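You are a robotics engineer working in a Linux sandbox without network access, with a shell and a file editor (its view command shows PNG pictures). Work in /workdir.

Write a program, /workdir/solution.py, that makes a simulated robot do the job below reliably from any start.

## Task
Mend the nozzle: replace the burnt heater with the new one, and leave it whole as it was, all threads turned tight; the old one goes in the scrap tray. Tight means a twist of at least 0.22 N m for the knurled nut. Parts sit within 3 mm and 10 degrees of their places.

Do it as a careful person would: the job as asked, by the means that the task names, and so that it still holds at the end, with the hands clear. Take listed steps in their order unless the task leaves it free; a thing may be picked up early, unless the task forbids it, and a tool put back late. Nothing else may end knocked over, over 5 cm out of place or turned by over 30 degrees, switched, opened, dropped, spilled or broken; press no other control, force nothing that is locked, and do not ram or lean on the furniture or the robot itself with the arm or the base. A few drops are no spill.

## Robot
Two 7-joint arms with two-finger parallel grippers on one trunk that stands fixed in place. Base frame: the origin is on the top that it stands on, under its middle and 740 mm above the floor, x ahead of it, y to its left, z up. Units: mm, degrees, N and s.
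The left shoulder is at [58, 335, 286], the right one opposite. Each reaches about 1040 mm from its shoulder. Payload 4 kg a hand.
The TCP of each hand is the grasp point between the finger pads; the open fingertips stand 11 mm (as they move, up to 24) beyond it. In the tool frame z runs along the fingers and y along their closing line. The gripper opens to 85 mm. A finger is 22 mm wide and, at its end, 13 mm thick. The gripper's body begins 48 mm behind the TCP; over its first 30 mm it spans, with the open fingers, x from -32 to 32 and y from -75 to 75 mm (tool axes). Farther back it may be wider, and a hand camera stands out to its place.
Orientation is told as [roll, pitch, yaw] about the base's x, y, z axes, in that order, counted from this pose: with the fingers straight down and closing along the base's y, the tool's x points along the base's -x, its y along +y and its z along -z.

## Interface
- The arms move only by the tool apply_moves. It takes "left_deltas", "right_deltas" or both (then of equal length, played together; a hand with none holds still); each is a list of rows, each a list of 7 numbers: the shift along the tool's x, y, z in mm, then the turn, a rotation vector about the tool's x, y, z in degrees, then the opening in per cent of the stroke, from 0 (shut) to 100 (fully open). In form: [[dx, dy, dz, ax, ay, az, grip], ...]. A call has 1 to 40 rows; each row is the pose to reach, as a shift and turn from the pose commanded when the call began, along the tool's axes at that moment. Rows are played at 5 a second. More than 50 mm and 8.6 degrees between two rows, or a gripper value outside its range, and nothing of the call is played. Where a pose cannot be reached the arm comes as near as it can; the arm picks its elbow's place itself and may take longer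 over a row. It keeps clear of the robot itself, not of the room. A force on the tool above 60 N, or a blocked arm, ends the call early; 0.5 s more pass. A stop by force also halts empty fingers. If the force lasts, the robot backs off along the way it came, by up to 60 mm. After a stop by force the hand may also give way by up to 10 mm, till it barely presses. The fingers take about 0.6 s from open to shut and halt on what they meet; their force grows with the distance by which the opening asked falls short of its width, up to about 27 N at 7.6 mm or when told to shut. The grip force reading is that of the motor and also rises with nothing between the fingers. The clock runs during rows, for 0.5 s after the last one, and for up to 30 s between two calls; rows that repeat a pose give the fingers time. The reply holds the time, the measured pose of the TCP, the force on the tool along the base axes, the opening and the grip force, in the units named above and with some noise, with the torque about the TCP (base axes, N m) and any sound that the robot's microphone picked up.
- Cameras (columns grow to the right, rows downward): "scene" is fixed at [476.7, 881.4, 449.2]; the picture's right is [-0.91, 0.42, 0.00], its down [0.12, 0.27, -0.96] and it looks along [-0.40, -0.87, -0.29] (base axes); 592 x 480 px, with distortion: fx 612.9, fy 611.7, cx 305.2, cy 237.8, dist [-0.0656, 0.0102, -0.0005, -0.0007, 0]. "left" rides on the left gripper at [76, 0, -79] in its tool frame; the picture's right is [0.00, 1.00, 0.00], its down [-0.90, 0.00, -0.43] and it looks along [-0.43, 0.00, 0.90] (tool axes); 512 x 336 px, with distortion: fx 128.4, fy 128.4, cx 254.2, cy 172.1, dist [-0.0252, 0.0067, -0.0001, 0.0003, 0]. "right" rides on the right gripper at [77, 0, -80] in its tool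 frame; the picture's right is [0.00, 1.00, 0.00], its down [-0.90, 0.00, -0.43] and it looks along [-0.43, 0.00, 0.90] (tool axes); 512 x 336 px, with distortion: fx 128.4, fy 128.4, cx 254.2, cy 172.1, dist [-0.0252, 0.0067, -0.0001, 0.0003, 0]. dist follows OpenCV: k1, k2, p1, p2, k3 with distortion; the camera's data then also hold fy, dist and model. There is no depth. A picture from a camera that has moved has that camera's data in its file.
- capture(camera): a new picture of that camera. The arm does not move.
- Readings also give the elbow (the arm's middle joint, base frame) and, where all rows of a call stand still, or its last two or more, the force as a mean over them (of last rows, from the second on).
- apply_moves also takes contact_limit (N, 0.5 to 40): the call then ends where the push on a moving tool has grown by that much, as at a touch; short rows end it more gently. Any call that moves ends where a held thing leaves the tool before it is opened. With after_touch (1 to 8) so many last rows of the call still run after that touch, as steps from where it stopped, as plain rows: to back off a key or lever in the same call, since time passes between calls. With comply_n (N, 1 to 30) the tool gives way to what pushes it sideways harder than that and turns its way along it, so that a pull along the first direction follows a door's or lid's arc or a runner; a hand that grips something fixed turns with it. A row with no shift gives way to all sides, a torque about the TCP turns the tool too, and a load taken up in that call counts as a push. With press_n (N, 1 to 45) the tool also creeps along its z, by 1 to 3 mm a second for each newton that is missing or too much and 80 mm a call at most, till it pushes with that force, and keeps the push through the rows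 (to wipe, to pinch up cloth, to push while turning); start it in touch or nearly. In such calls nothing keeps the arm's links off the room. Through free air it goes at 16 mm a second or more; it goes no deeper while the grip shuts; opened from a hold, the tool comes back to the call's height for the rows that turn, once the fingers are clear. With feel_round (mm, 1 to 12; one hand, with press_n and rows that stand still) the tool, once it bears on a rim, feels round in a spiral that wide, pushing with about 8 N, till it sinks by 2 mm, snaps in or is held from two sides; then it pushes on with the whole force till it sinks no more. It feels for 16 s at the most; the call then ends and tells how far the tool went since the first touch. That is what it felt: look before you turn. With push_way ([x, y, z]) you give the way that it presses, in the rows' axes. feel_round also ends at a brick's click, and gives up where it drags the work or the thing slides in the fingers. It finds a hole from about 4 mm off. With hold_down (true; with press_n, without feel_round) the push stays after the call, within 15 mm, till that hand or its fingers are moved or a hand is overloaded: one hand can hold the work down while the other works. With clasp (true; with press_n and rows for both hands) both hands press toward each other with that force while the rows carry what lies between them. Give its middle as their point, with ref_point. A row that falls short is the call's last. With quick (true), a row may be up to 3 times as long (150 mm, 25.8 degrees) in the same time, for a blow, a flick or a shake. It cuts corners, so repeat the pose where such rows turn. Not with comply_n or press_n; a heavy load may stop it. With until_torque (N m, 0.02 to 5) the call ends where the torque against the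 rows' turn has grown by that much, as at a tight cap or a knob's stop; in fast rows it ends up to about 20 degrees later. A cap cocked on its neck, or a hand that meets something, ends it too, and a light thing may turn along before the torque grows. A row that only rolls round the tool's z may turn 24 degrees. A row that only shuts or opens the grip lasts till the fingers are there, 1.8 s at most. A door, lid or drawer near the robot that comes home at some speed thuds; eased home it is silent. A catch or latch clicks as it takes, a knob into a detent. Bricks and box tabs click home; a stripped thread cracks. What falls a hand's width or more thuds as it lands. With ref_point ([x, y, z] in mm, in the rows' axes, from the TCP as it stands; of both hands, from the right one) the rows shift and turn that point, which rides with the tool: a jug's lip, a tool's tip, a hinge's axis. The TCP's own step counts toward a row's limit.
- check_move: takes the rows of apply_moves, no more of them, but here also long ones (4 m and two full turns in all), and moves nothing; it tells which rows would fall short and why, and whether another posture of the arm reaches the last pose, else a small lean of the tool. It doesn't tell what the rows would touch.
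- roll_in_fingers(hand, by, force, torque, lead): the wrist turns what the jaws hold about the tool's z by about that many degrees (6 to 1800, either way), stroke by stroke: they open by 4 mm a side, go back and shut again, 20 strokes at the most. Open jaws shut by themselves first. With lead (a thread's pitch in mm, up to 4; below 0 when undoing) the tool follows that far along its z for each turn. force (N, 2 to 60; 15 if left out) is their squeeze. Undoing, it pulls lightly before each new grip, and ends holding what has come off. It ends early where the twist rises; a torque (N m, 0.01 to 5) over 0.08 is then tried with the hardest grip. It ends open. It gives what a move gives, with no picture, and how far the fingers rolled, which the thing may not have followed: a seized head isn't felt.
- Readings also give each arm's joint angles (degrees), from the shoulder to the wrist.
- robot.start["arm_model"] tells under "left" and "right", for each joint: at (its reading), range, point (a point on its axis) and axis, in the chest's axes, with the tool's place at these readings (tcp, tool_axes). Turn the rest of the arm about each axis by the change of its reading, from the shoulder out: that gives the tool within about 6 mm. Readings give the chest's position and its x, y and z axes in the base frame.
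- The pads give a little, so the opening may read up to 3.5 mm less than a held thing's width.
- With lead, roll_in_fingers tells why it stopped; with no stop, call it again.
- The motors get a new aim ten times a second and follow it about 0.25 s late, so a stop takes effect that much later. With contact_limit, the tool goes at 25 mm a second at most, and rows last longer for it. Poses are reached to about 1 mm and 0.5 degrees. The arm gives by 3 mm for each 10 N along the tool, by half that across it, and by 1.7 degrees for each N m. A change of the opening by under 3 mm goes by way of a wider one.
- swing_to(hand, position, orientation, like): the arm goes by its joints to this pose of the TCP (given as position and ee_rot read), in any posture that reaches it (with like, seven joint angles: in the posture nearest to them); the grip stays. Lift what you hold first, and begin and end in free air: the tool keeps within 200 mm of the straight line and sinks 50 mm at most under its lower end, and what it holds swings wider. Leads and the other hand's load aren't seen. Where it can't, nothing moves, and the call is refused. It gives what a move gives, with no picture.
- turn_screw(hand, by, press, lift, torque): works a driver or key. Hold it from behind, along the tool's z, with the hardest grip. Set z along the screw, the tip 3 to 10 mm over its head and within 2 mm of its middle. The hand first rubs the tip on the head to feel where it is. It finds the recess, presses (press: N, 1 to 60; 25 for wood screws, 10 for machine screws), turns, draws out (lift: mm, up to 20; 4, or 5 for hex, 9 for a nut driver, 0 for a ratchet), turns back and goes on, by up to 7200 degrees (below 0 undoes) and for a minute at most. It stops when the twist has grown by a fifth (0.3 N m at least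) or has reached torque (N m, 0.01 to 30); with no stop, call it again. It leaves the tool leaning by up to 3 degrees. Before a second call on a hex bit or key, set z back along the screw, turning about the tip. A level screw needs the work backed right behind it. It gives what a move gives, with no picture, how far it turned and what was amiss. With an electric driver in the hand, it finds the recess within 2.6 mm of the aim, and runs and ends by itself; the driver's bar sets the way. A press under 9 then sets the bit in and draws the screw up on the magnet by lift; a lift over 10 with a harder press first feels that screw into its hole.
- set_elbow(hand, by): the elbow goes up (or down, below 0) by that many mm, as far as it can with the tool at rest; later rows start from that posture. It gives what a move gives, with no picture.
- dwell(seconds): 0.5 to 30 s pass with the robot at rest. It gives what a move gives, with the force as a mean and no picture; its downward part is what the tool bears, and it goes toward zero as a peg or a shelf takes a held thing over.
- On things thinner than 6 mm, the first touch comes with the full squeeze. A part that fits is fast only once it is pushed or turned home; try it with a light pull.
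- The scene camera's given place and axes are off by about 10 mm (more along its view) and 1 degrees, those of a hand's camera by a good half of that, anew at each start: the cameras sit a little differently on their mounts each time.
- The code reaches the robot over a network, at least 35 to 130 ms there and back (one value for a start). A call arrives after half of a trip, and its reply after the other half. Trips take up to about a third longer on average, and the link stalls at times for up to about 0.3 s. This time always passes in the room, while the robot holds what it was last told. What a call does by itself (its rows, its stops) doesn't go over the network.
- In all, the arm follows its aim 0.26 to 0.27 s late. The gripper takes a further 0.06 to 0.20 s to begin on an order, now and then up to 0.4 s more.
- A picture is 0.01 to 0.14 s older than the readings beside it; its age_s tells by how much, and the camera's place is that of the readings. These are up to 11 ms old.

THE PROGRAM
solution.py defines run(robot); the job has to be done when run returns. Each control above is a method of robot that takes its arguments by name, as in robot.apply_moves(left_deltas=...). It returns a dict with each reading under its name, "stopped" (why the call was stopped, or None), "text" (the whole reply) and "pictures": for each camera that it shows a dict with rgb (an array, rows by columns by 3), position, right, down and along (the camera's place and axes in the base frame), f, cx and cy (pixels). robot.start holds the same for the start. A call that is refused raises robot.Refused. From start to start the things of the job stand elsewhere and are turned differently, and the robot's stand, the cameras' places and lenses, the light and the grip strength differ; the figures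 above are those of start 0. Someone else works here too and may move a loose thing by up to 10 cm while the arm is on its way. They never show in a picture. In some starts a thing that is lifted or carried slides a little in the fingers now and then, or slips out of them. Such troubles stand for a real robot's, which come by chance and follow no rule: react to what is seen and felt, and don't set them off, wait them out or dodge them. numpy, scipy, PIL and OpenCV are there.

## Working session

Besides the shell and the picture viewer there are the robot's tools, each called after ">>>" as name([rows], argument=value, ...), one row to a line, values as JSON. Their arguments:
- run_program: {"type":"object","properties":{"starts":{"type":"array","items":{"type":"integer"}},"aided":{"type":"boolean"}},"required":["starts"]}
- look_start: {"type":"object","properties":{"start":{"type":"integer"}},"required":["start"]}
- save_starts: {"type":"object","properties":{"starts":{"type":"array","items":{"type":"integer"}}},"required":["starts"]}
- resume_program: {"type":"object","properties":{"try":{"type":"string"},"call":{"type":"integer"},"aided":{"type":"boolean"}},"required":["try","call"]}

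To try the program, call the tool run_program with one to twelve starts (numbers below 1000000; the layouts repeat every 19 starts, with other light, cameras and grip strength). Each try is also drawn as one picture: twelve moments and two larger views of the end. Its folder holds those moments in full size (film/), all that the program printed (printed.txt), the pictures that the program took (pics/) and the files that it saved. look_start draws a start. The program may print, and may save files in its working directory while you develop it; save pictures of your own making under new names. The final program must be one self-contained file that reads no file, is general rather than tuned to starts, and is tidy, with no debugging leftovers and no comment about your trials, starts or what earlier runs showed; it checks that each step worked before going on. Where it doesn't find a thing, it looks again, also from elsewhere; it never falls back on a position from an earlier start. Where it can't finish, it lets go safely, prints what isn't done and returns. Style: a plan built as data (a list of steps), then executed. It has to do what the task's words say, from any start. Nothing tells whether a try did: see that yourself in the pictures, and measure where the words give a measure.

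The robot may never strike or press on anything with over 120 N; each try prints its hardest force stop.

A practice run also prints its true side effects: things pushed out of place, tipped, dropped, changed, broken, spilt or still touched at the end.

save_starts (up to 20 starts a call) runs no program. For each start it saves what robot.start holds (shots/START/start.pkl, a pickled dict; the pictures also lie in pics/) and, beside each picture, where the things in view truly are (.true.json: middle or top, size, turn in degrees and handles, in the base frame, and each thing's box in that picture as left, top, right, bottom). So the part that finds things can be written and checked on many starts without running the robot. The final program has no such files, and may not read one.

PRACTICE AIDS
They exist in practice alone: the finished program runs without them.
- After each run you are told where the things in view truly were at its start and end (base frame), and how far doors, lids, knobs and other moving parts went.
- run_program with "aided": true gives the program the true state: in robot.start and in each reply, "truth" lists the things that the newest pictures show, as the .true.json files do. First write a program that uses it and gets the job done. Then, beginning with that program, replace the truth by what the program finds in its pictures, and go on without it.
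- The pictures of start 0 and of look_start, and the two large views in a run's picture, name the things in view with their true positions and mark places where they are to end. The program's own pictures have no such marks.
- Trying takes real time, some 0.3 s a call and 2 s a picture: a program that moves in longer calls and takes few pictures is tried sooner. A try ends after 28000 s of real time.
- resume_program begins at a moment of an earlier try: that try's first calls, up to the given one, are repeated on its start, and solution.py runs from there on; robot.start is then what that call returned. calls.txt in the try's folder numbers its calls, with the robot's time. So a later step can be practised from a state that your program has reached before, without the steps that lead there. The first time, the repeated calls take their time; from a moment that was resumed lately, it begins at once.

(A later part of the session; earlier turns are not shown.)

```bash
cd /workdir && cat src/a_geom.py src/b_vision.py
```

```text
"""Mend the nozzle: swap its burnt heater for the new one and put it together again.

Lengths are in mm, angles in degrees, and poses are 4 x 4 matrices in the robot's base frame.
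"""
from collections import namedtuple
from itertools import islice, product

import cv2
import numpy as np
from scipy.spatial.transform import Rotation


class Trouble(Exception):
    """A step did not work out."""


# ---------------------------------------------------------------- geometry

def spin(axis, degrees):
    """Rotation about 'x', 'y' or 'z' as a pose; an array of angles gives an array of poses."""
    angle = np.radians(degrees)
    i, j = {'x': (1, 2), 'y': (2, 0), 'z': (0, 1)}[axis]
    pose = np.tile(np.eye(4), np.shape(angle) + (1, 1))
    pose[..., i, i] = pose[..., j, j] = np.cos(angle)
    pose[..., j, i] = np.sin(angle)
    pose[..., i, j] = -np.sin(angle)
    return pose


def at(x=0.0, y=0.0, z=0.0, yaw=0.0):
    """Upright pose at a point; arrays give an array of poses."""
    x, y, z, yaw = np.broadcast_arrays(x, y, z, yaw)
    pose = spin('z', yaw)
    pose[..., :3, 3] = np.stack([x, y, z], -1)
    return pose


def twist(step):
    """Pose from a shift and a rotation vector; rows of them give an array of poses."""
    step = np.asarray(step, float)
    pose = at(*step.T[:3])
    pose[..., :3, :3] = Rotation.from_rotvec(step[..., 3:], degrees=True).as_matrix()
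    return pose


def step_between(start, end):
    """Shift and rotation vector that lead from one pose to another, in the first one's axes."""
    relative = np.linalg.inv(start) @ end
    return np.r_[relative[:3, 3], Rotation.from_matrix(relative[:3, :3]).as_rotvec(degrees=True)]


def carry(pose, points):
    """Points given in a pose's frame, in the base frame."""
    return np.asarray(points, float) @ np.swapaxes(pose[..., :3, :3], -1, -2) + pose[..., None, :3, 3]


def place_of(pose):
    return pose[..., :3, 3]


def yaw_of(pose):
    """Heading of a pose, taken from its y axis so that a tilt about that axis leaves it alone."""
    return np.degrees(np.arctan2(-pose[..., 0, 1], pose[..., 1, 1]))


def raised(pose, height):
    return at(z=height) @ pose


def wrap(degrees):
    return (degrees + 180.0) % 360.0 - 180.0


def norm(vectors):
    return np.sqrt(dot(vectors, vectors))


def unit(vectors):
    return vectors / np.maximum(norm(vectors), 1e-9)[..., None]


def dot(a, b):
    return np.einsum('...i,...i->...', a, b)


def tool_pose(x, y, z, yaw, tilt=0.0):
    """Tool pointing down, its camera looking towards yaw; tilt leans the wrist that way."""
    return at(x, y, z, yaw) @ spin('y', tilt + 180.0)


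def tool_numbers(pose):
    """The inverse of tool_pose."""
    level = spin('z', -yaw_of(pose)) @ pose
    return np.r_[place_of(pose), yaw_of(pose), np.degrees(np.arctan2(-level[0, 2], -level[2, 2]))]


Solid = namedtuple('Solid', 'pose half radius')


def block(pose, low, high):
    low, high = np.array(low, float), np.array(high, float)
    return Solid(pose @ at(*(low + high) / 2), (high - low) / 2, 0.0)


def drum(pose, radius, bottom, top):
    return Solid(pose @ at(z=(bottom + top) / 2), np.array([0, 0, (top - bottom) / 2]), radius)


def rod(start, end, radius):
    start, end = np.array(start, float), np.array(end, float)
    x, y, z = end - start
    pose = at(*start, np.degrees(np.arctan2(y, x))) @ spin('y', np.degrees(np.arctan2(np.hypot(x, y), z)))
    return drum(pose, radius, 0, norm(end - start))


def placed(solids, pose):
    return [solid._replace(pose=pose @ solid.pose) for solid in solids]


def distance_to(solids, points):
    """Distance from each point to the nearest solid, negative inside."""
    def corner(a, b):
        return np.sqrt(np.maximum(a, 0) ** 2 + np.maximum(b, 0) ** 2) + np.minimum(np.maximum(a, b), 0)

    poses, half, radius = (np.array(column, np.float32) for column in zip(*solids))
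    frames = np.linalg.inv(poses)
    flat = np.reshape(points, (-1, 3)).astype(np.float32).T
    x, y, z = (np.abs(frames[:, k, :3] @ flat + frames[:, k, 3:]) - half[:, k, None] for k in range(3))
    return corner(corner(x, y) - radius[:, None], z).min(0).reshape(np.shape(points)[:-1])


# ---------------------------------------------------------------- the robot's body

STROKE = 85.0
UPPER_ARM, FOREARM, HAND = 420.8, 314.3, 309.5
FINGERS_DOWN, CAMERA = spin('y', 180.0), at(76, 0, -79)
MAST = [drum(at(), 48, 0, 95), block(at(), (-112, -30, 90), (70, 30, 116)),
        rod((0, 0, 110), (-190, 0, 1000), 19)]


def fingertip(width):
    """How far the fingertips stand beyond the TCP at this opening."""
    return 57.15 * np.sqrt(1 - (width / 114.3 - 0.103) ** 2) - 32.85


def hand_balls(width):
    """Balls (x, y, z, radius) in the tool frame that cover the hand at this opening."""
    tip, half = fingertip(width), width / 2
    finger = [(-5, half + 6, tip - 7, 8), (5, half + 6, tip - 7, 8), (0, half + 6, tip - 20, 13),
              (0, half + 9, tip - 35, 15), (0, half + 16, tip - 52, 19), (0, 57, -64, 29), (52, 22, -168, 26)]
    body = [(0, 0, -z, 43) for z in (88, 125, 165, 205, 245, 280)]
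    cameras = [(80, -14, -90, 22), (80, 14, -90, 22), (55, 0, -108, 14), (-38, 0, -100, 25)]
    return np.array(finger + [(x, -y, z, r) for x, y, z, r in finger] + body + cameras, float)


def posture(shoulder, poses, swivel=0.0):
    """Joint angles, elbows and wrists for tool poses, the elbow swung from upright by swivel."""
    side = np.sign(shoulder[1])
    wrist = place_of(poses) - HAND * poses[..., :3, 2]
    span = norm(wrist - shoulder)[..., None]
    out = (wrist - shoulder) / span
    up = unit(np.array([0, 0, 1.0]) - out[..., 2:] * out)
    up = np.cos(np.radians(swivel)) * up + np.sin(np.radians(swivel)) * np.cross(out, up)
    along = np.clip((UPPER_ARM ** 2 - FOREARM ** 2 + span ** 2) / (2 * span), -UPPER_ARM + 0.01, UPPER_ARM - 0.01)
    upper = along * out + np.sqrt(UPPER_ARM ** 2 - along ** 2) * up
    lower = wrist - shoulder - upper

    def aim(frame, direction, prefer):
        """Roll and bend that point a frame's z along a direction, the roll within 90 degrees of prefer."""
        x, y, z = np.moveaxis(np.einsum('...ji,...j->...i', frame[..., :3, :3], direction), -1, 0)
        roll, bend = np.degrees(np.arctan2(y, x)), np.degrees(np.arctan2(np.hypot(x, y), z))
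        flip = np.abs(wrap(roll - prefer)) > 90 if prefer is not None else False
        roll, bend = wrap(roll + 180 * flip), np.where(flip, -bend, bend)
        return frame @ spin('z', roll) @ spin('y', bend), roll, bend

    frame, q1, q2 = aim(np.eye(4), upper, np.degrees(np.arctan2(out[..., 1], out[..., 0])))
    frame, q3, q4 = aim(frame, lower, None)
    frame, q5, q6 = aim(frame, poses[..., :3, 2], 0.0)
    q7 = wrap(yaw_of(np.swapaxes(frame, -1, -2) @ poses) - 180)
    joints = np.stack([-side * q1, q2, side * q3, q4, side * q5, q6, side * q7], -1)
    return joints, shoulder + upper, wrist


def joint_room(joints):
    """Degrees left to the nearest joint's comfortable limit, or to where the elbow or the wrist would bend backwards."""
    limits = np.array([165, 100, 165, 143, 165, 112, 150])
    wrist_bend = joints[..., 5] * np.cos(np.radians(joints[..., 4]))
    return np.min([np.min(limits - np.abs(joints), -1), joints[..., 3] - 20, wrist_bend - 8], 0)


def arm_solids(shoulder, elbow, tool):
    wrist = place_of(tool @ at(z=-HAND))
    joints = [drum(at(*point), radius, -radius, radius) for point, radius in ((elbow, 62), (wrist, 52))]
    return joints + [rod(shoulder, elbow, 52), rod(elbow, wrist, 48), drum(tool, 45, -HAND, -60)]


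def finger_solids(tool, width):
    tip, half = fingertip(width), width / 2
    finger = [block(at(), (-13, half - 1, tip - 45), (13, half + 15, tip + 2)),
              block(at(), (-21, half + 3, -60), (21, half + 35, tip - 36))]
    return placed(finger + placed(finger, at(yaw=180)) + [block(at(), (-32, -70, -80), (32, 70, -48))], tool)


def hand_solids(tool, width):
    return [block(tool, (-62, -75, -185), (105, 75, -45)),
            block(tool, (-15, -width / 2 - 25, -50), (15, width / 2 + 25, fingertip(width)))]


def pedestal(shoulder):
    foot = at(*shoulder[:2])
    return [drum(foot, 47, 0, 230), block(foot, (-56, -26, 0), (0, 26, 135)), drum(foot, 56, 230, 330)]


# ---------------------------------------------------------------- pictures

def ramp(values, low, high):
    return np.clip((values - low) / (high - low), 0, 1)


class View:
    """A picture, sorted by colour, with its camera's pose and what of the robot may block its sight."""

    def __init__(self, camera, picture, mount, blockers):
        self.camera, self.picture, self.blockers = camera, picture, blockers
        frame = at(*picture['position'])
        frame[:3, :3] = np.transpose([picture[axis] for axis in ('right', 'down', 'along')])
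        self.frame = frame @ mount
        rgb = picture['rgb'].astype(np.float32)
        self.rgb = rgb / np.median(rgb[:len(rgb) // 2 + 20].reshape(-1, 3), 0).clip(20)
        red, green, blue = cv2.split(self.rgb)
        bright = self.rgb.max(-1)
        shades = {'blue': blue - np.maximum(red, green),
                  'red': red - np.maximum(green, blue) - np.maximum(green - blue, 0),
                  'yellow': np.minimum(red, green) - blue}
        self.maps = {name: ramp(shade / (bright + 0.15), 0.1, 0.3) for name, shade in shades.items()}
        self.maps['black'] = ramp(bright, 0.65, 0.4)
        self.maps['white'] = 2 * self.rgb.min(-1)
        self.maps['dark'] = -2 * np.log(self.rgb.mean(-1) + 0.05)

    def pixels(self, points):
        """Columns and rows of points given in the camera's frame, and which of them are in the picture."""
        picture, depth = self.picture, np.maximum(points[..., 2], 1)
        k1, k2, p1, p2, k3 = (float(k) for k in picture['dist'])
        x, y = points[..., 0] / depth, points[..., 1] / depth
        r2 = np.minimum(x * x + y * y, 9)
        stretch = 1 + r2 * (k1 + r2 * (k2 + r2 * k3))
        u = float(picture['f']) * (x * stretch + 2 * p1 * x * y + p2 * (r2 + 2 * x * x)) + float(picture['cx'])
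        v = float(picture['fy']) * (y * stretch + 2 * p2 * x * y + p1 * (r2 + 2 * y * y)) + float(picture['cy'])
        rows, columns = self.rgb.shape[:2]
        return u, v, (depth > 20) & (u > 1) & (u < columns - 2) & (v > 1) & (v < rows - 2)


def sample(image, pixels):
    u, v = (np.float32(along) for along in pixels[:2])
    return cv2.remap(image, u, v, cv2.INTER_LINEAR, borderMode=cv2.BORDER_REPLICATE)


def in_sight(eyes, points, solids):
    """Which points no solid hides from their eyes."""
    way = eyes - points
    steps = np.minimum.outer(np.r_[4:160:6, 160:700:18], norm(way) - 30)
    return np.min(distance_to(solids, points + steps[..., None] * unit(way)), 0) > -1.0


def blobs(views, colour, size, centre, reach):
    """Points at the centre's height where the views show a patch of a colour and size, the clearest first."""
    steps = np.arange(-reach, reach + 1, 5.0)
    grid = centre + np.stack(np.broadcast_arrays(steps[:, None], steps, 0), -1)
    tint = 0.0
    for view in views:
        pixels = view.pixels(carry(np.linalg.inv(view.frame), grid))
        tint = tint + sample(view.maps[colour], pixels) * pixels[2]
    patch = cv2.GaussianBlur(tint, (0, 0), size / 8) - cv2.GaussianBlur(tint, (0, 0), size / 4)
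    peaks = (patch == cv2.dilate(patch, np.ones((7, 7)))) & (patch > 0.02) & (norm(grid - centre) < reach)
    return grid[peaks][np.argsort(-patch[peaks])]


def from_above(views, solids, centre, reach):
    """The brightness that the views show on the level plane round a point, a pixel to the mm, and where it is free."""
    steps = np.arange(-reach, reach, 1.0)
    grid = centre + np.stack(np.broadcast_arrays(steps, steps[:, None], 0), -1)
    coarse, total, weight = grid[5::10, 5::10].reshape(-1, 3), 0.0, 1e-4

    def enlarged(values):
        return cv2.resize(np.float32(values).reshape(reach // 5, -1), grid.shape[:2])

    for view in views:
        pixels, eye = view.pixels(carry(np.linalg.inv(view.frame), grid)), place_of(view.frame)
        share = (enlarged(in_sight(eye, coarse, solids + view.blockers)) * pixels[2] * 100 / norm(grid - eye)) ** 3
        total, weight = total + share * np.log(sample(view.rgb, pixels).min(-1) + 0.05), weight + share
    return np.float32(total / weight), np.float32(enlarged(distance_to(solids, coarse)) > 18)


# ---------------------------------------------------------------- matching shapes to pictures

Prism = namedtuple('Prism', 'pose rim normals height colour')
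Model = namedtuple('Model', 'prisms hiding')
UP = np.array([0, 0, 1.0])


def round_prism(radius, bottom, top, colour, count=28):
    normals = spin('z', np.arange(count) * 360 / count)[:, :3, 0]
    return Prism(at(z=bottom), radius * normals, normals, top - bottom, colour)


def box_prism(low, high, colour, pose=np.eye(4), count=7):
    half, sides = np.subtract(high, low) / 2, spin('z', np.arange(0, 360, 90))[:, :3]
    rim = [(side[:, 0] + share * side[:, 1]) * half for side in sides for share in np.linspace(-0.8, 0.8, count)]
    return Prism(pose @ at(*(low + half)[:2], low[2]), np.array(rim), sides[..., 0].repeat(count, 0), 2 * half[2], colour)


def edges(prism, eyes):
    """For each eye: points on a prism's edges, unit steps outwards across the sight, and the edges' kinds.

    The kind is the number of faces seen at the edge: 0 for a hidden one, 1 on the outline and 2 inside it.
    A prism without height is a shape on a surface, seen from above only.
    """
    eyes = eyes[:, None]
    side_seen = (dot(eyes - prism.rim, prism.normals) > 0).astype(int) * bool(prism.height)
    along = np.cross(UP, prism.normals)
    pieces = [(prism.rim + prism.height * UP, along, side_seen + (eyes[..., 2] > prism.height))]
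    if prism.height:
        pieces.append((prism.rim, along, side_seen + (eyes[..., 2] < 0)))
    radius = norm(prism.rim)
    if np.ptp(radius) < 0.01 and prism.height > 20:
        distance = np.maximum(norm(eyes[..., :2]), radius[0])
        turn = np.arctan2(eyes[..., 1], eyes[..., 0]) + np.repeat([1, -1], 5) * np.arccos(radius[0] / distance)
        flanks = radius[0] * np.stack([np.cos(turn), np.sin(turn), 0 * turn], -1)
        pieces.append((flanks + np.tile(np.linspace(0.1, 0.9, 5), 2)[:, None] * prism.height * UP, UP,
                       (distance > radius[0] + 9) + np.zeros(10, int)))
    kinds = np.hstack([kind for *_, kind in pieces])
    points, along = (np.hstack([np.broadcast_to(piece[k], piece[2].shape + (3,)) for piece in pieces]) for k in (0, 1))
    across = unit(np.cross(points - eyes, along))
    return points, across * np.sign(dot(across, points - prism.height / 2 * UP))[..., None], kinds


def match(model, poses, view, solids, scale=0.0, by_colour=0.0, mounts=np.eye(4)):
    """How well a model agrees with a view at each pose: the summed agreement of its edge points, and their weight.

    Each point compares the picture a step (scale, in mm) inside the edge with that a step outside,
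    by plain contrast and, to the share by_colour, by the prism's colour. Solids hide points as for the first pose.
    """
    total = weight = np.zeros(len(poses))
    solids = solids + placed(model.hiding, poses[0]) + view.blockers
    for prism in model.prisms:
        to_camera = np.linalg.inv(view.frame @ mounts) @ poses @ prism.pose
        eyes = place_of(np.linalg.inv(to_camera))
        points, outward, kinds = edges(prism, eyes)
        if not kinds.any():
            continue
        step = outward * np.maximum(scale, 0.8 * to_camera[:, 2, 3] / view.picture['f'])[:, None, None]
        inner, outer = view.pixels(carry(to_camera, points - step)), view.pixels(carry(to_camera, points + step))
        first = poses[0] @ prism.pose
        weights = np.array([0, 1, 0.5 * (1 - by_colour)])[kinds] * outer[2]
        weights *= in_sight(carry(first, eyes[:1]), carry(first, points[0]), solids)
        contrast = norm(sample(view.rgb, inner) - sample(view.rgb, outer))
        agreement = contrast / (contrast + 0.25)
        if prism.colour and by_colour:
            tint = sample(view.maps[prism.colour], inner) - sample(view.maps[prism.colour], outer)
            agreement += by_colour * (kinds == 1) * (np.clip(tint, -1, 1) - agreement)
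        total, weight = total + np.sum(weights * agreement, -1), weight + np.sum(weights, -1)
    return np.array([total, weight])


def climb(score, spread, rounds, count):
    """Search for the best offsets by sampling ever more narrowly round the best ones so far.

    score(offsets, progress) rates the rows of offsets; the first row is the present guess.
    """
    chance, mean, cover = np.random.default_rng(0), np.zeros(len(spread)), np.diag(np.square(spread))
    weights = np.log((count // 4 + 1) / np.arange(1, count // 4 + 1))
    weights /= weights.sum()
    for progress in np.linspace(0, 1, rounds):
        steps = chance.multivariate_normal(0 * mean, cover, count // 2)
        steps = np.vstack([0 * mean, steps, -steps])
        best = steps[np.argsort(-score(mean + steps, progress))[:len(weights)]]
        mean, cover = mean + weights @ best, 0.3 * cover + 0.7 * (weights * best.T) @ best
    return mean


def fit(model, pose, views, solids, doubt, about, mount_doubt=(0,) * 6):
    """Refine a pose, and the mount of the views' camera. Returns both.

    The doubts tell how far each may be off, as a shift and a turn: the pose in the frame given as about.
    """
    spread = np.r_[doubt, mount_doubt].astype(float)
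    free = np.count_nonzero(spread)

    def moved(offsets):
        return about @ twist(offsets[..., :6]) @ np.linalg.inv(about) @ pose, twist(offsets[..., 6:])

    def score(offsets, progress):
        poses, mounts = moved(offsets)
        scale = 1.2 * max(*doubt[:3], *mount_doubt[:3]) * max(0, 1 - 2 * progress) ** 1.5
        by_colour = float(np.interp(progress, (0.3, 0.6), (0.8, 0)))
        agreement = sum(match(model, poses, view, solids, scale, by_colour, mounts)[0] for view in views)
        return agreement - 0.25 * np.sum(np.square(offsets / np.maximum(spread, 1e-3)), -1)

    return moved(climb(score, spread, 8 + 3 * free, 22 * free))


def rating(model, pose, views, solids, mount=np.eye(4)):
    """How clearly the views show a model at a pose, from 0 to 1; it counts for less when little is in sight."""
    total, weight = sum(match(model, pose[None], view, solids, 1.5, 0.5, mount) for view in views)[:, 0]
    return total / (weight + 6)


def find(model, stances, views, solids, floor, origin, reach, comb_at=None):
    """Search within reach of an origin for a model that rests in one of the stances. Returns its rating and pose.

    It is tried at patches of its colour and, if a point comb_at is given, everywhere round that.
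    floor tells the height of the ground at a point.
    """
    body = model.prisms[0]
    size, middles = norm(body.rim).mean(), place_of(stances @ body.pose @ at(z=body.height / 2))
    shifts = size / 4 * np.array([(x, y, 0) for x in (0, -1, 1, -2, 2) for y in (0, -1, 1, -2, 2)])

    def free(points):
        return [point for point in points if distance_to(solids, point + floor(point) * UP) > 0]

    hints = []
    if body.colour:
        hints += free(blobs(views, body.colour, size, np.r_[origin[:2], middles[0, 2]], reach)[:40])[:10]
    if comb_at is not None:
        grid = 1.25 * size * np.array([(x, y, 0) for x in range(-9, 10) for y in range(-9, 10)])
        hints += free(np.r_[comb_at[:2], middles[0, 2]] + grid[norm(grid) < 160])
    guesses, recent = [], views if comb_at is None else views[-3:]
    for hint in hints:
        poses = np.concatenate(at(*(hint + shifts[:, None] - middles).T[:2], floor(hint)) @ stances[:, None])
        totals = sum(match(model, poses, view, solids, size / 5, 0.8)[0] for view in recent)
        guesses.append((totals.max(), poses[np.argmax(totals)]))
    found = [(0.0, None)]
    for _, pose in sorted(guesses, key=lambda guess: -guess[0])[:3]:
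        middle = at(*place_of(pose @ body.pose @ at(z=body.height / 2)))
        pose, _ = fit(model, pose, views, solids, (size / 6, size / 6, 0, 0, 0, 7 * (len(stances) > 1)), middle)
        found.append((rating(model, pose, views, solids), pose))
    return max(found, key=lambda guess: guess[0])
```

```bash
cd /workdir && cat src/c_things.py src/d_arm.py
```

```text
# ---------------------------------------------------------------- the things of the job

POST_TOP = 152.0
PLATE, TRAY, TRAY_FLOOR = (50.0, 60.0, 12.0), (75.0, 60.0, 30.0), 4.0
PLUG_REACH = 44.0
HOLE_ROWS, SLOT_PLAY, KEY_HEIGHT = (35, 46), 24.0, 26.0
PITCH, THREAD_TURN, NUT_HOME = 1.5, 1470.0, 119.0


class Thing:
    """A thing on the bench: how it looks, how it may rest, the solids to keep clear of, and where it is."""

    def __init__(self, name, model, shape, place='bench', clarity=0.3):
        self.name, self.model, self.shape, self.place = name, model, shape, place
        self.clarity = clarity  # the least rating at which it counts as seen
        self.stances = at(yaw=np.arange(0, 360, 15))
        self.pose, self.lost = None, True

    @property
    def fallen(self):
        return self.pose is not None and self.pose[2, 2] < 0.5

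    def middle(self, pose):
        body = self.model.prisms[0]
        return place_of(pose @ body.pose @ at(z=body.height / 2))


def nozzle():
    """The post on its blue plate, x towards the fork that takes the heater's plug."""
    plate = (-PLATE[0], -PLATE[1], 0), PLATE
    flange, fork = drum(at(), 29, 0, 50), block(at(), (0, -14, 42), (42, 14, 66))
    stack = [drum(at(), 25.5, 50, 118), drum(at(), 18.5, 119, 135), drum(at(), 11, 135, POST_TOP)]
    model = Model([box_prism(*plate, 'blue'), round_prism(25.8, 110, 118.6, 'red', 36)], [flange, fork] + stack)
    return Thing('nozzle', model, [block(at(), *plate), flange, fork, drum(at(), 15, 0, POST_TOP)], 'post')


def scrap_tray():
    x, y, z = TRAY
    walls = [block(at(yaw=turn), (long - 4, -short, 0), (long, short, z))
             for turn, long, short in ((0, x, y), (90, y, x), (180, x, y), (270, y, x))]
    return Thing('scrap tray', Model([box_prism((-x, -y, 0), TRAY, 'red')], []), walls)


def leaflet():
    """The leaning board with its blue picture, and the stores behind it; the origin is mid-foot, y points back."""
    face = spin('x', 62)
    model = Model([box_prism((65, 18, 0), (188, 125, 0), 'blue', face),
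                   box_prism((-210, 0, 0), (210, 297, 0), 'white', face, 9)], [])
    shape = [block(face, (-216, 0, -40), (216, 306, 6)), block(at(), (-216, 0, 0), (216, 200, 10)),
             block(at(), (-600, 150, 0), (600, 500, 270))]
    return Thing('leaflet', model, shape, clarity=0.21)


class Part(Thing):
    """A round part that fits over the post. Its pose is the middle of its foot, x towards its plug or slot."""

    def __init__(self, name, radius, bore, height, seat, colour, key='', plug_colour='', place='post'):
        rim = height - 1.2  # the edges are rounded
        self.radius, self.height, self.seat, self.key = radius, height, seat, key
        if colour:
            top = [round_prism(bore, rim, rim, '', 20)]
        else:  # bare steel shows by its bright rim
            top = [round_prism(bore, rim, rim, 'dark'), round_prism(radius - 0.2, rim, rim, 'white')]
        bottom = [prism._replace(pose=self.end_over_end(at()) @ prism.pose) for prism in top]
        model = Model([round_prism(radius - 0.2, 0, rim, colour), *top, *bottom], [])
        plug = [block(at(), (0, -8, 3), (PLUG_REACH, 8, 19))] * (key == 'plug')
        super().__init__(name, model, [drum(at(), radius, 0, height)] + plug, place, 0.3 if colour else 0.4)
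        self.plug_colour, self.seated, self.tumbled = plug_colour, place == 'post', False
        self.leeway = 6.0 if key == 'plug' or name == 'nut' else 11.0  # less than the height of its lowest catch
        self.reach = PLUG_REACH if plug else radius
        self.stances = np.array([at(), *(self.lying(at(yaw=yaw)) for yaw in range(0, 180, 15) if colour)])

    def lying(self, spot):
        """The pose of the part on its side at a spot, its top towards the spot's x."""
        return spot @ at(z=self.radius) @ spin('y', 90) @ at(z=-self.height / 2)

    def opening(self, grip=FINGERS_DOWN):
        """How wide the fingers open to come round the part for a grip; less so where it may lie close to something."""
        span = self.height if abs(grip[2, 1]) > 0.5 else 2 * self.radius
        return span + (14 if self.fallen or self.tumbled else 22)

    def balls(self, pose):
        """Balls that cover the part at a pose."""
        around = [(x * self.radius / 2, y * self.radius / 2, z) for x in (-1, 1) for y in (-1, 1)
                  for z in (6, self.height - 6)]
        points = around + [(PLUG_REACH - 10, 0, 10)] * (self.key == 'plug')
        return np.c_[carry(pose, points), np.full(len(points), 12.0)]

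    def plug_face(self, pose):
        """Model of that face of the plug which looks up at a pose."""
        face = max(at(z=11) @ spin('x', (0, 90, 180, 270)), key=lambda face: (pose @ face)[2, 2])
        return Model([box_prism((22, -8, 8), (37, 8, 8), self.plug_colour, face, 5)], [drum(at(), 21.5, 0, 50)])

    def end_over_end(self, pose):
        return pose @ at(z=self.height) @ spin('x', 180)

    def grip(self, tilt):
        """Tool pose that holds the part when it stands at the origin, the camera looking along x."""
        tip = fingertip(2 * self.radius)
        lowest = max(POST_TOP - 43 - tip - self.seat - 8 * abs(np.sin(np.radians(tilt))), 1.8)
        edge = 11.0 if tilt >= 0 else -11.0
        return tool_pose(edge * np.cos(np.radians(2 * tilt)), 0, lowest, 0, tilt) @ at(edge, 0, -tip)

    def fallen_frame(self):
        """Upright frame in which a quarter turn about y, from x to z, brings the fallen part nearer to standing."""
        x, y, _ = self.pose[:3, 0 if self.pose[2, 2] < -0.5 else 2]
        return at(*self.middle(self.pose), np.degrees(np.arctan2(y, x)))

    def fallen_grip(self, turn, tilt):
        """Tool pose, in the frame of the fallen part, that holds it across near its upper end, or else by both ends."""
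        from_end, beyond = min(13, self.height / 2), 8
        if turn % 180 and self.pose[2, 2] > -0.5:
            from_end, beyond = self.height / 2, 18 - self.radius
        point = place_of(self.pose @ at(z=from_end if self.pose[2, 2] < -0.5 else self.height - from_end))
        tool = tool_pose(*point, yaw_of(self.fallen_frame()) + turn, tilt) @ at(z=beyond - fingertip(2 * self.radius))
        return np.linalg.inv(self.pose) @ tool

    def stance_after(self, turn):
        """The pose of the fallen part when it has been turned by 0 or 90 degrees and rests at the origin."""
        stance = spin('y', -turn) @ np.linalg.inv(self.fallen_frame()) @ self.pose
        return raised(stance, self.height / 2 if abs(stance[2, 2]) > 0.5 else self.radius)


def things_of_the_job():
    things = [nozzle(), scrap_tray(), leaflet(),
              Part('nut', 18.5, 12.6, 15.0, NUT_HOME + PITCH * THREAD_TURN / 360, 'yellow'),
              Part('ring', 26.0, 12.6, 9.0, 110.0, 'red'),
              Part('guard', 26.0, 21.8, 60.0, 50.0, '', 'slot'),
              Part('burnt heater', 20.5, 15.5, 50.0, 50.0, 'black', 'plug'),
              Part('new heater', 20.5, 15.5, 50.0, 50.0, 'yellow', 'plug', 'white', 'bench')]
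    return {thing.name: thing for thing in things}


# ---------------------------------------------------------------- moving one arm

SWING_HEIGHT = 400.0
NO_ROUTE, FELL_SHORT = 'there is no clear way', 'the arm fell short'


def rows_between(start, end):
    """How many rows of a travel lie between poses given as polar numbers (see Arm.polar)."""
    out, around, up, turn, tilt = (end - start).T
    arc = np.maximum(start[..., 0], end[..., 0]) * np.radians(around)
    return np.maximum(np.sqrt(out ** 2 + up ** 2 + arc ** 2) / 30, np.hypot(around + turn, tilt) / 7.5)


class Arm:
    """One arm: its readings, its commanded pose, the part it holds and that part's pose in the tool frame."""

    def __init__(self, robot, name, readings):
        self.robot, self.name, self.readings = robot, name, readings
        x, y, _ = robot.start['arm_model'][name]['point'][0]
        self.shoulder = np.array([x, y, 0.0]) + robot.start['chest position']
        self.side = np.sign(y)
        self.aim = self.pose
        self.opening = STROKE
        self.part = self.hold = None

    def reading(self, what):
        return np.array(self.readings[f'{self.name}_{what}'], float)

    @property
    def pose(self):
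        pose = at(*self.reading('position'))
        pose[:3, :3] = Rotation.from_euler('xyz', self.reading('ee_rot'), degrees=True).as_matrix()
        return pose @ FINGERS_DOWN

    @property
    def width(self):
        return float(self.reading('grip_width'))

    @property
    def load(self):
        return [self.part.balls(self.hold)] if self.part else []

    @property
    def clear_width(self):
        """The opening for looking round."""
        return self.width if self.part else 65.0

    @property
    def wrist_flipped(self):
        """Whether the wrist is bent backwards; only a swing brings it round again."""
        return self.reading('joint angles')[5] < 0

    def grips(self, part):
        if part.fallen:
            return self.width > 0.55 * min(2 * part.radius, part.height)
        return -5 < self.width - 2 * part.radius < 2.5

    def rest_pose(self):
        return tool_pose(-30, self.side * 670, 450, 180 + self.side * 90)

    def high_poses(self):
        """Poses high over the bench, from its middle round to the arm's rest."""
        return [tool_pose(330, self.side * 100, SWING_HEIGHT, 180 - self.side * 10),
                tool_pose(330, self.side * 450, SWING_HEIGHT, 180 + self.side * 10), self.rest_pose()]

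    def rows(self, poses, openings):
        percent = np.clip(np.broadcast_to(openings, len(poses)) / STROKE * 100, 0, 100)
        rows, turn = [], np.zeros(3)
        for pose, grip in zip(poses, percent):
            shift, short = np.split(step_between(self.aim, pose), 2)
            turn = min(short, short - 360 * unit(short), key=lambda way: norm(way - turn))
            rows.append(np.r_[shift, turn, grip].tolist())
        return {f'{self.name}_deltas': rows}

    def play(self, poses, openings=None, **options):
        """Run through the poses, one row each. Returns why the robot stopped early, or None."""
        openings = np.broadcast_to(self.opening if openings is None else openings, len(poses))
        for first in range(0, len(poses), 40):
            batch, grips = poses[first:first + 40], openings[first:first + 40]
            reply = self.robot.apply_moves(**self.rows(batch, grips), **options)
            self.readings.update(reply)
            stopped = reply['stopped']
            miss = step_between(batch[-1], self.pose)
            if not stopped and (norm(miss[:3]) > 5 or norm(miss[3:]) > 4):
                stopped = FELL_SHORT
            if stopped:
                self.aim = self.aim_after_stop(batch, stopped)
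                return stopped
            self.aim, self.opening = batch[-1], float(grips[-1])
        return None

    def aim_after_stop(self, poses, why):
        if "row's line" not in why:
            return self.pose
        ends = np.concatenate([[self.aim], poses])
        start, leg = place_of(ends[:-1]), np.diff(place_of(ends), axis=0)
        share = np.clip(dot(place_of(self.pose) - start, leg) / np.maximum(dot(leg, leg), 1e-9), 0, 1)
        row = np.argmin(norm(start + share[:, None] * leg - place_of(self.pose)))
        return ends[row] @ twist(step_between(ends[row], ends[row + 1]) * share[row])

    def line(self, goal, mm=30.0, degrees=8.0):
        step = step_between(self.aim, goal)
        count = int(np.ceil(max(norm(step[:3]) / mm, norm(step[3:]) / degrees, 1)))
        return [self.aim @ twist(step * k / count) for k in range(1, count + 1)]

    def go(self, goal, mm=30.0, **options):
        """Straight move. Returns why the robot stopped early, or None."""
        return self.play(self.line(goal, mm), **options)

    def touch_down(self, goal):
        """Go down to a pose, and a little beyond, till something touches. Returns how far above the pose that is."""
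        start = self.aim[2, 3] - goal[2, 3]
        heights = np.r_[np.arange(start - 2, 9, -5.0), np.arange(min(start - 1, 8), -15, -2.0)]
        if self.play(at(z=heights) @ goal, contact_limit=5) == FELL_SHORT:
            raise Trouble(f'the {self.name} arm cannot go down there')
        return self.pose[2, 3] - goal[2, 3]

    def press(self, poses, **options):
        """Run through the poses while pushing down lightly. Returns why the robot stopped early, or None."""
        self.readings.update(self.robot.apply_moves(**self.rows(poses, self.opening), press_n=5, **options))
        self.aim = self.pose
        return self.readings['stopped']

    def set_opening(self, width):
        self.play([self.aim] * 3, width)

    def let_go(self, width, retreat):
        self.part = None
        self.play([self.aim] * 3 + self.line(retreat, 15), width)

    def can_follow(self, poses, opening, depth):
        """Whether the robot finds room for itself along the poses, and straight down from the last by a depth."""
        poses = [*poses[::-1][::len(poses) // 36 + 1][::-1], *raised(poses[-1], -depth * np.array([0.3, 0.6, 1]))]
        return 'fall short' not in self.robot.check_move(**self.rows(poses, opening))['text']

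    def swing(self, goal):
        """Go by the joints to a pose, elbow up. Returns whether the arm got there."""
        angles = Rotation.from_matrix((goal @ FINGERS_DOWN)[:3, :3]).as_euler('xyz', degrees=True)
        try:
            reply = self.robot.swing_to(hand=self.name, position=place_of(goal).tolist(), orientation=angles.tolist(),
                                        like=posture(self.shoulder, goal)[0].tolist())
        except self.robot.Refused:
            return False
        self.readings.update(reply)
        arrived = not reply['stopped'] and norm(place_of(self.pose) - place_of(goal)) < 8
        self.aim = goal if arrived else self.pose
        return arrived

    def room(self, poses, width, solids, load=()):
        """Margin at each tool pose: clearance beyond the least allowed, or room in the joints."""
        joints, elbow, wrist = posture(self.shoulder, poses)
        hand = np.vstack([hand_balls(width), *load])
        points = carry(poses, hand[:, :3])
        high = hand[:, 2] < -55
        bench = np.min(points[..., high, 2] - hand[high, 3], -1)
        share = np.linspace(0, 1, 7)[:, None]
        forearm = wrist[..., None, :] + share * (elbow - wrist)[..., None, :]
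        upper_arm = elbow[..., None, :] + 0.7 * share * (self.shoulder - elbow)[..., None, :]
        points = np.concatenate([points, forearm], -2)
        gaps = distance_to(solids, points) - np.r_[hand[:, 3], np.full(7, 48)]
        others = [solid for solid in solids if norm((place_of(solid.pose) - self.shoulder)[:2]) > 40]
        clearance = np.minimum(np.min(gaps, -1), np.min(distance_to(others, upper_arm), -1) - 56)
        return np.minimum(np.minimum(clearance, bench - 8), 2 * joint_room(joints))

    def polar(self, pose):
        """A tool pose as seen from the shoulder: distance, bearing, height, turn of the wrist and tilt."""
        x, y, z, yaw, tilt = tool_numbers(pose) - np.r_[self.shoulder[:2], 0, 0, 0]
        bearing = np.degrees(np.arctan2(y, x))
        return np.array([np.hypot(x, y), bearing, z, wrap(yaw - bearing - 180), tilt])

    def path(self, corners, step=1.0):
        """Tool poses along the legs between corners given as polar numbers, so many rows apart."""
        numbers = []
        for start, end in zip(corners, corners[1:]):
            count = int(np.ceil(rows_between(start, end) / step))
            numbers += [start + (end - start) * k / count for k in range(1, count + 1)]
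        distance, bearing, z, turn, tilt = np.transpose(numbers or corners[-1:])
        x, y = self.shoulder[:2, None] + distance * [np.cos(np.radians(bearing)), np.sin(np.radians(bearing))]
        return tool_pose(x, y, z, bearing + 180 + turn, tilt)

    def routes(self, goal, width, solids):
        """Clear paths to a pose: plain ones over the top first, then those that a random search finds."""
        ends, load = np.array([self.aim, goal]), self.load
        room_at_ends = self.room(ends, width, solids, load)
        start, end = self.polar(self.aim), self.polar(goal)

        def clear(*corners):
            poses = self.path(corners, 0.4)
            away = norm(place_of(poses[:, None] - ends))
            needed = np.minimum(np.min(np.minimum(room_at_ends - 1.5, 8) + 0.08 * away, -1), 18)
            return np.all(self.room(poses, width, solids, load) >= needed)

        def shortened(corners):
            skip = next(k for k in range(len(corners) - 1, 0, -1) if k == 1 or clear(corners[0], corners[k]))
            return corners[:1] + (shortened(corners[skip:]) if skip < len(corners) - 1 else corners[-1:])

        for level in min(start[2], end[2]) + np.array([0, 12, 35, 70, 110, 160, 220]):
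            leave, reach = (np.r_[e[:2], max(e[2], level), e[3:]] for e in (start, end))
            upright = [np.r_[leave[:4], 0], np.r_[reach[:4], 0]]
            for between in [[], upright][:1 + (abs(start[4]) + abs(end[4]) > 5)]:
                if clear(start, leave, *between, reach, end):
                    yield self.path([start, leave, *between, reach, end])
        chance = np.random.default_rng(0)
        low, high = np.minimum(start, end) - (100, 20, 0, 60, 10), np.maximum(start, end) + (100, 20, 200, 60, 10)
        trees = [[start]], [[end]]
        for k in range(1500):
            own, other = trees[k % 2], trees[1 - k % 2]
            target = chance.uniform(low, high)
            branch = own[np.argmin(rows_between(np.array([b[-1] for b in own]), target))]
            tip = branch[-1] + (target - branch[-1]) * min(1, chance.uniform(1, 6) / rows_between(branch[-1], target))
            if clear(branch[-1], tip):
                own.append(branch + [tip])
                twig = other[np.argmin(rows_between(np.array([b[-1] for b in other]), tip))]
                if clear(tip, twig[-1]):
                    yield self.path(shortened((own[-1] + twig[::-1])[::1 - 2 * (k % 2)]))
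                    trees = [[start]], [[end]]

    def travel(self, goal, solids, opening, depth=0.0):
        """Go on a clear path to a pose from which the arm can go down by a depth; empty fingers take the opening.

        Returns why it did not get there, or None.
        """
        width, opening = (self.width, self.opening) if self.part else (max(self.width, opening), opening)
        for poses in islice(self.routes(goal, width, solids), 6):
            if self.can_follow(poses, opening, depth):
                why = self.play(np.concatenate([poses[:-1], [goal, goal]]), opening)
                sunk = posture(self.shoulder, goal)[1][2] - self.reading('elbow')[2]
                if not why and sunk > 60:
                    self.readings.update(self.robot.set_elbow(hand=self.name, by=sunk))
                if np.abs(step_between(self.aim, self.pose)).max() > 2:
                    self.aim = self.pose
                return why
        return NO_ROUTE
```

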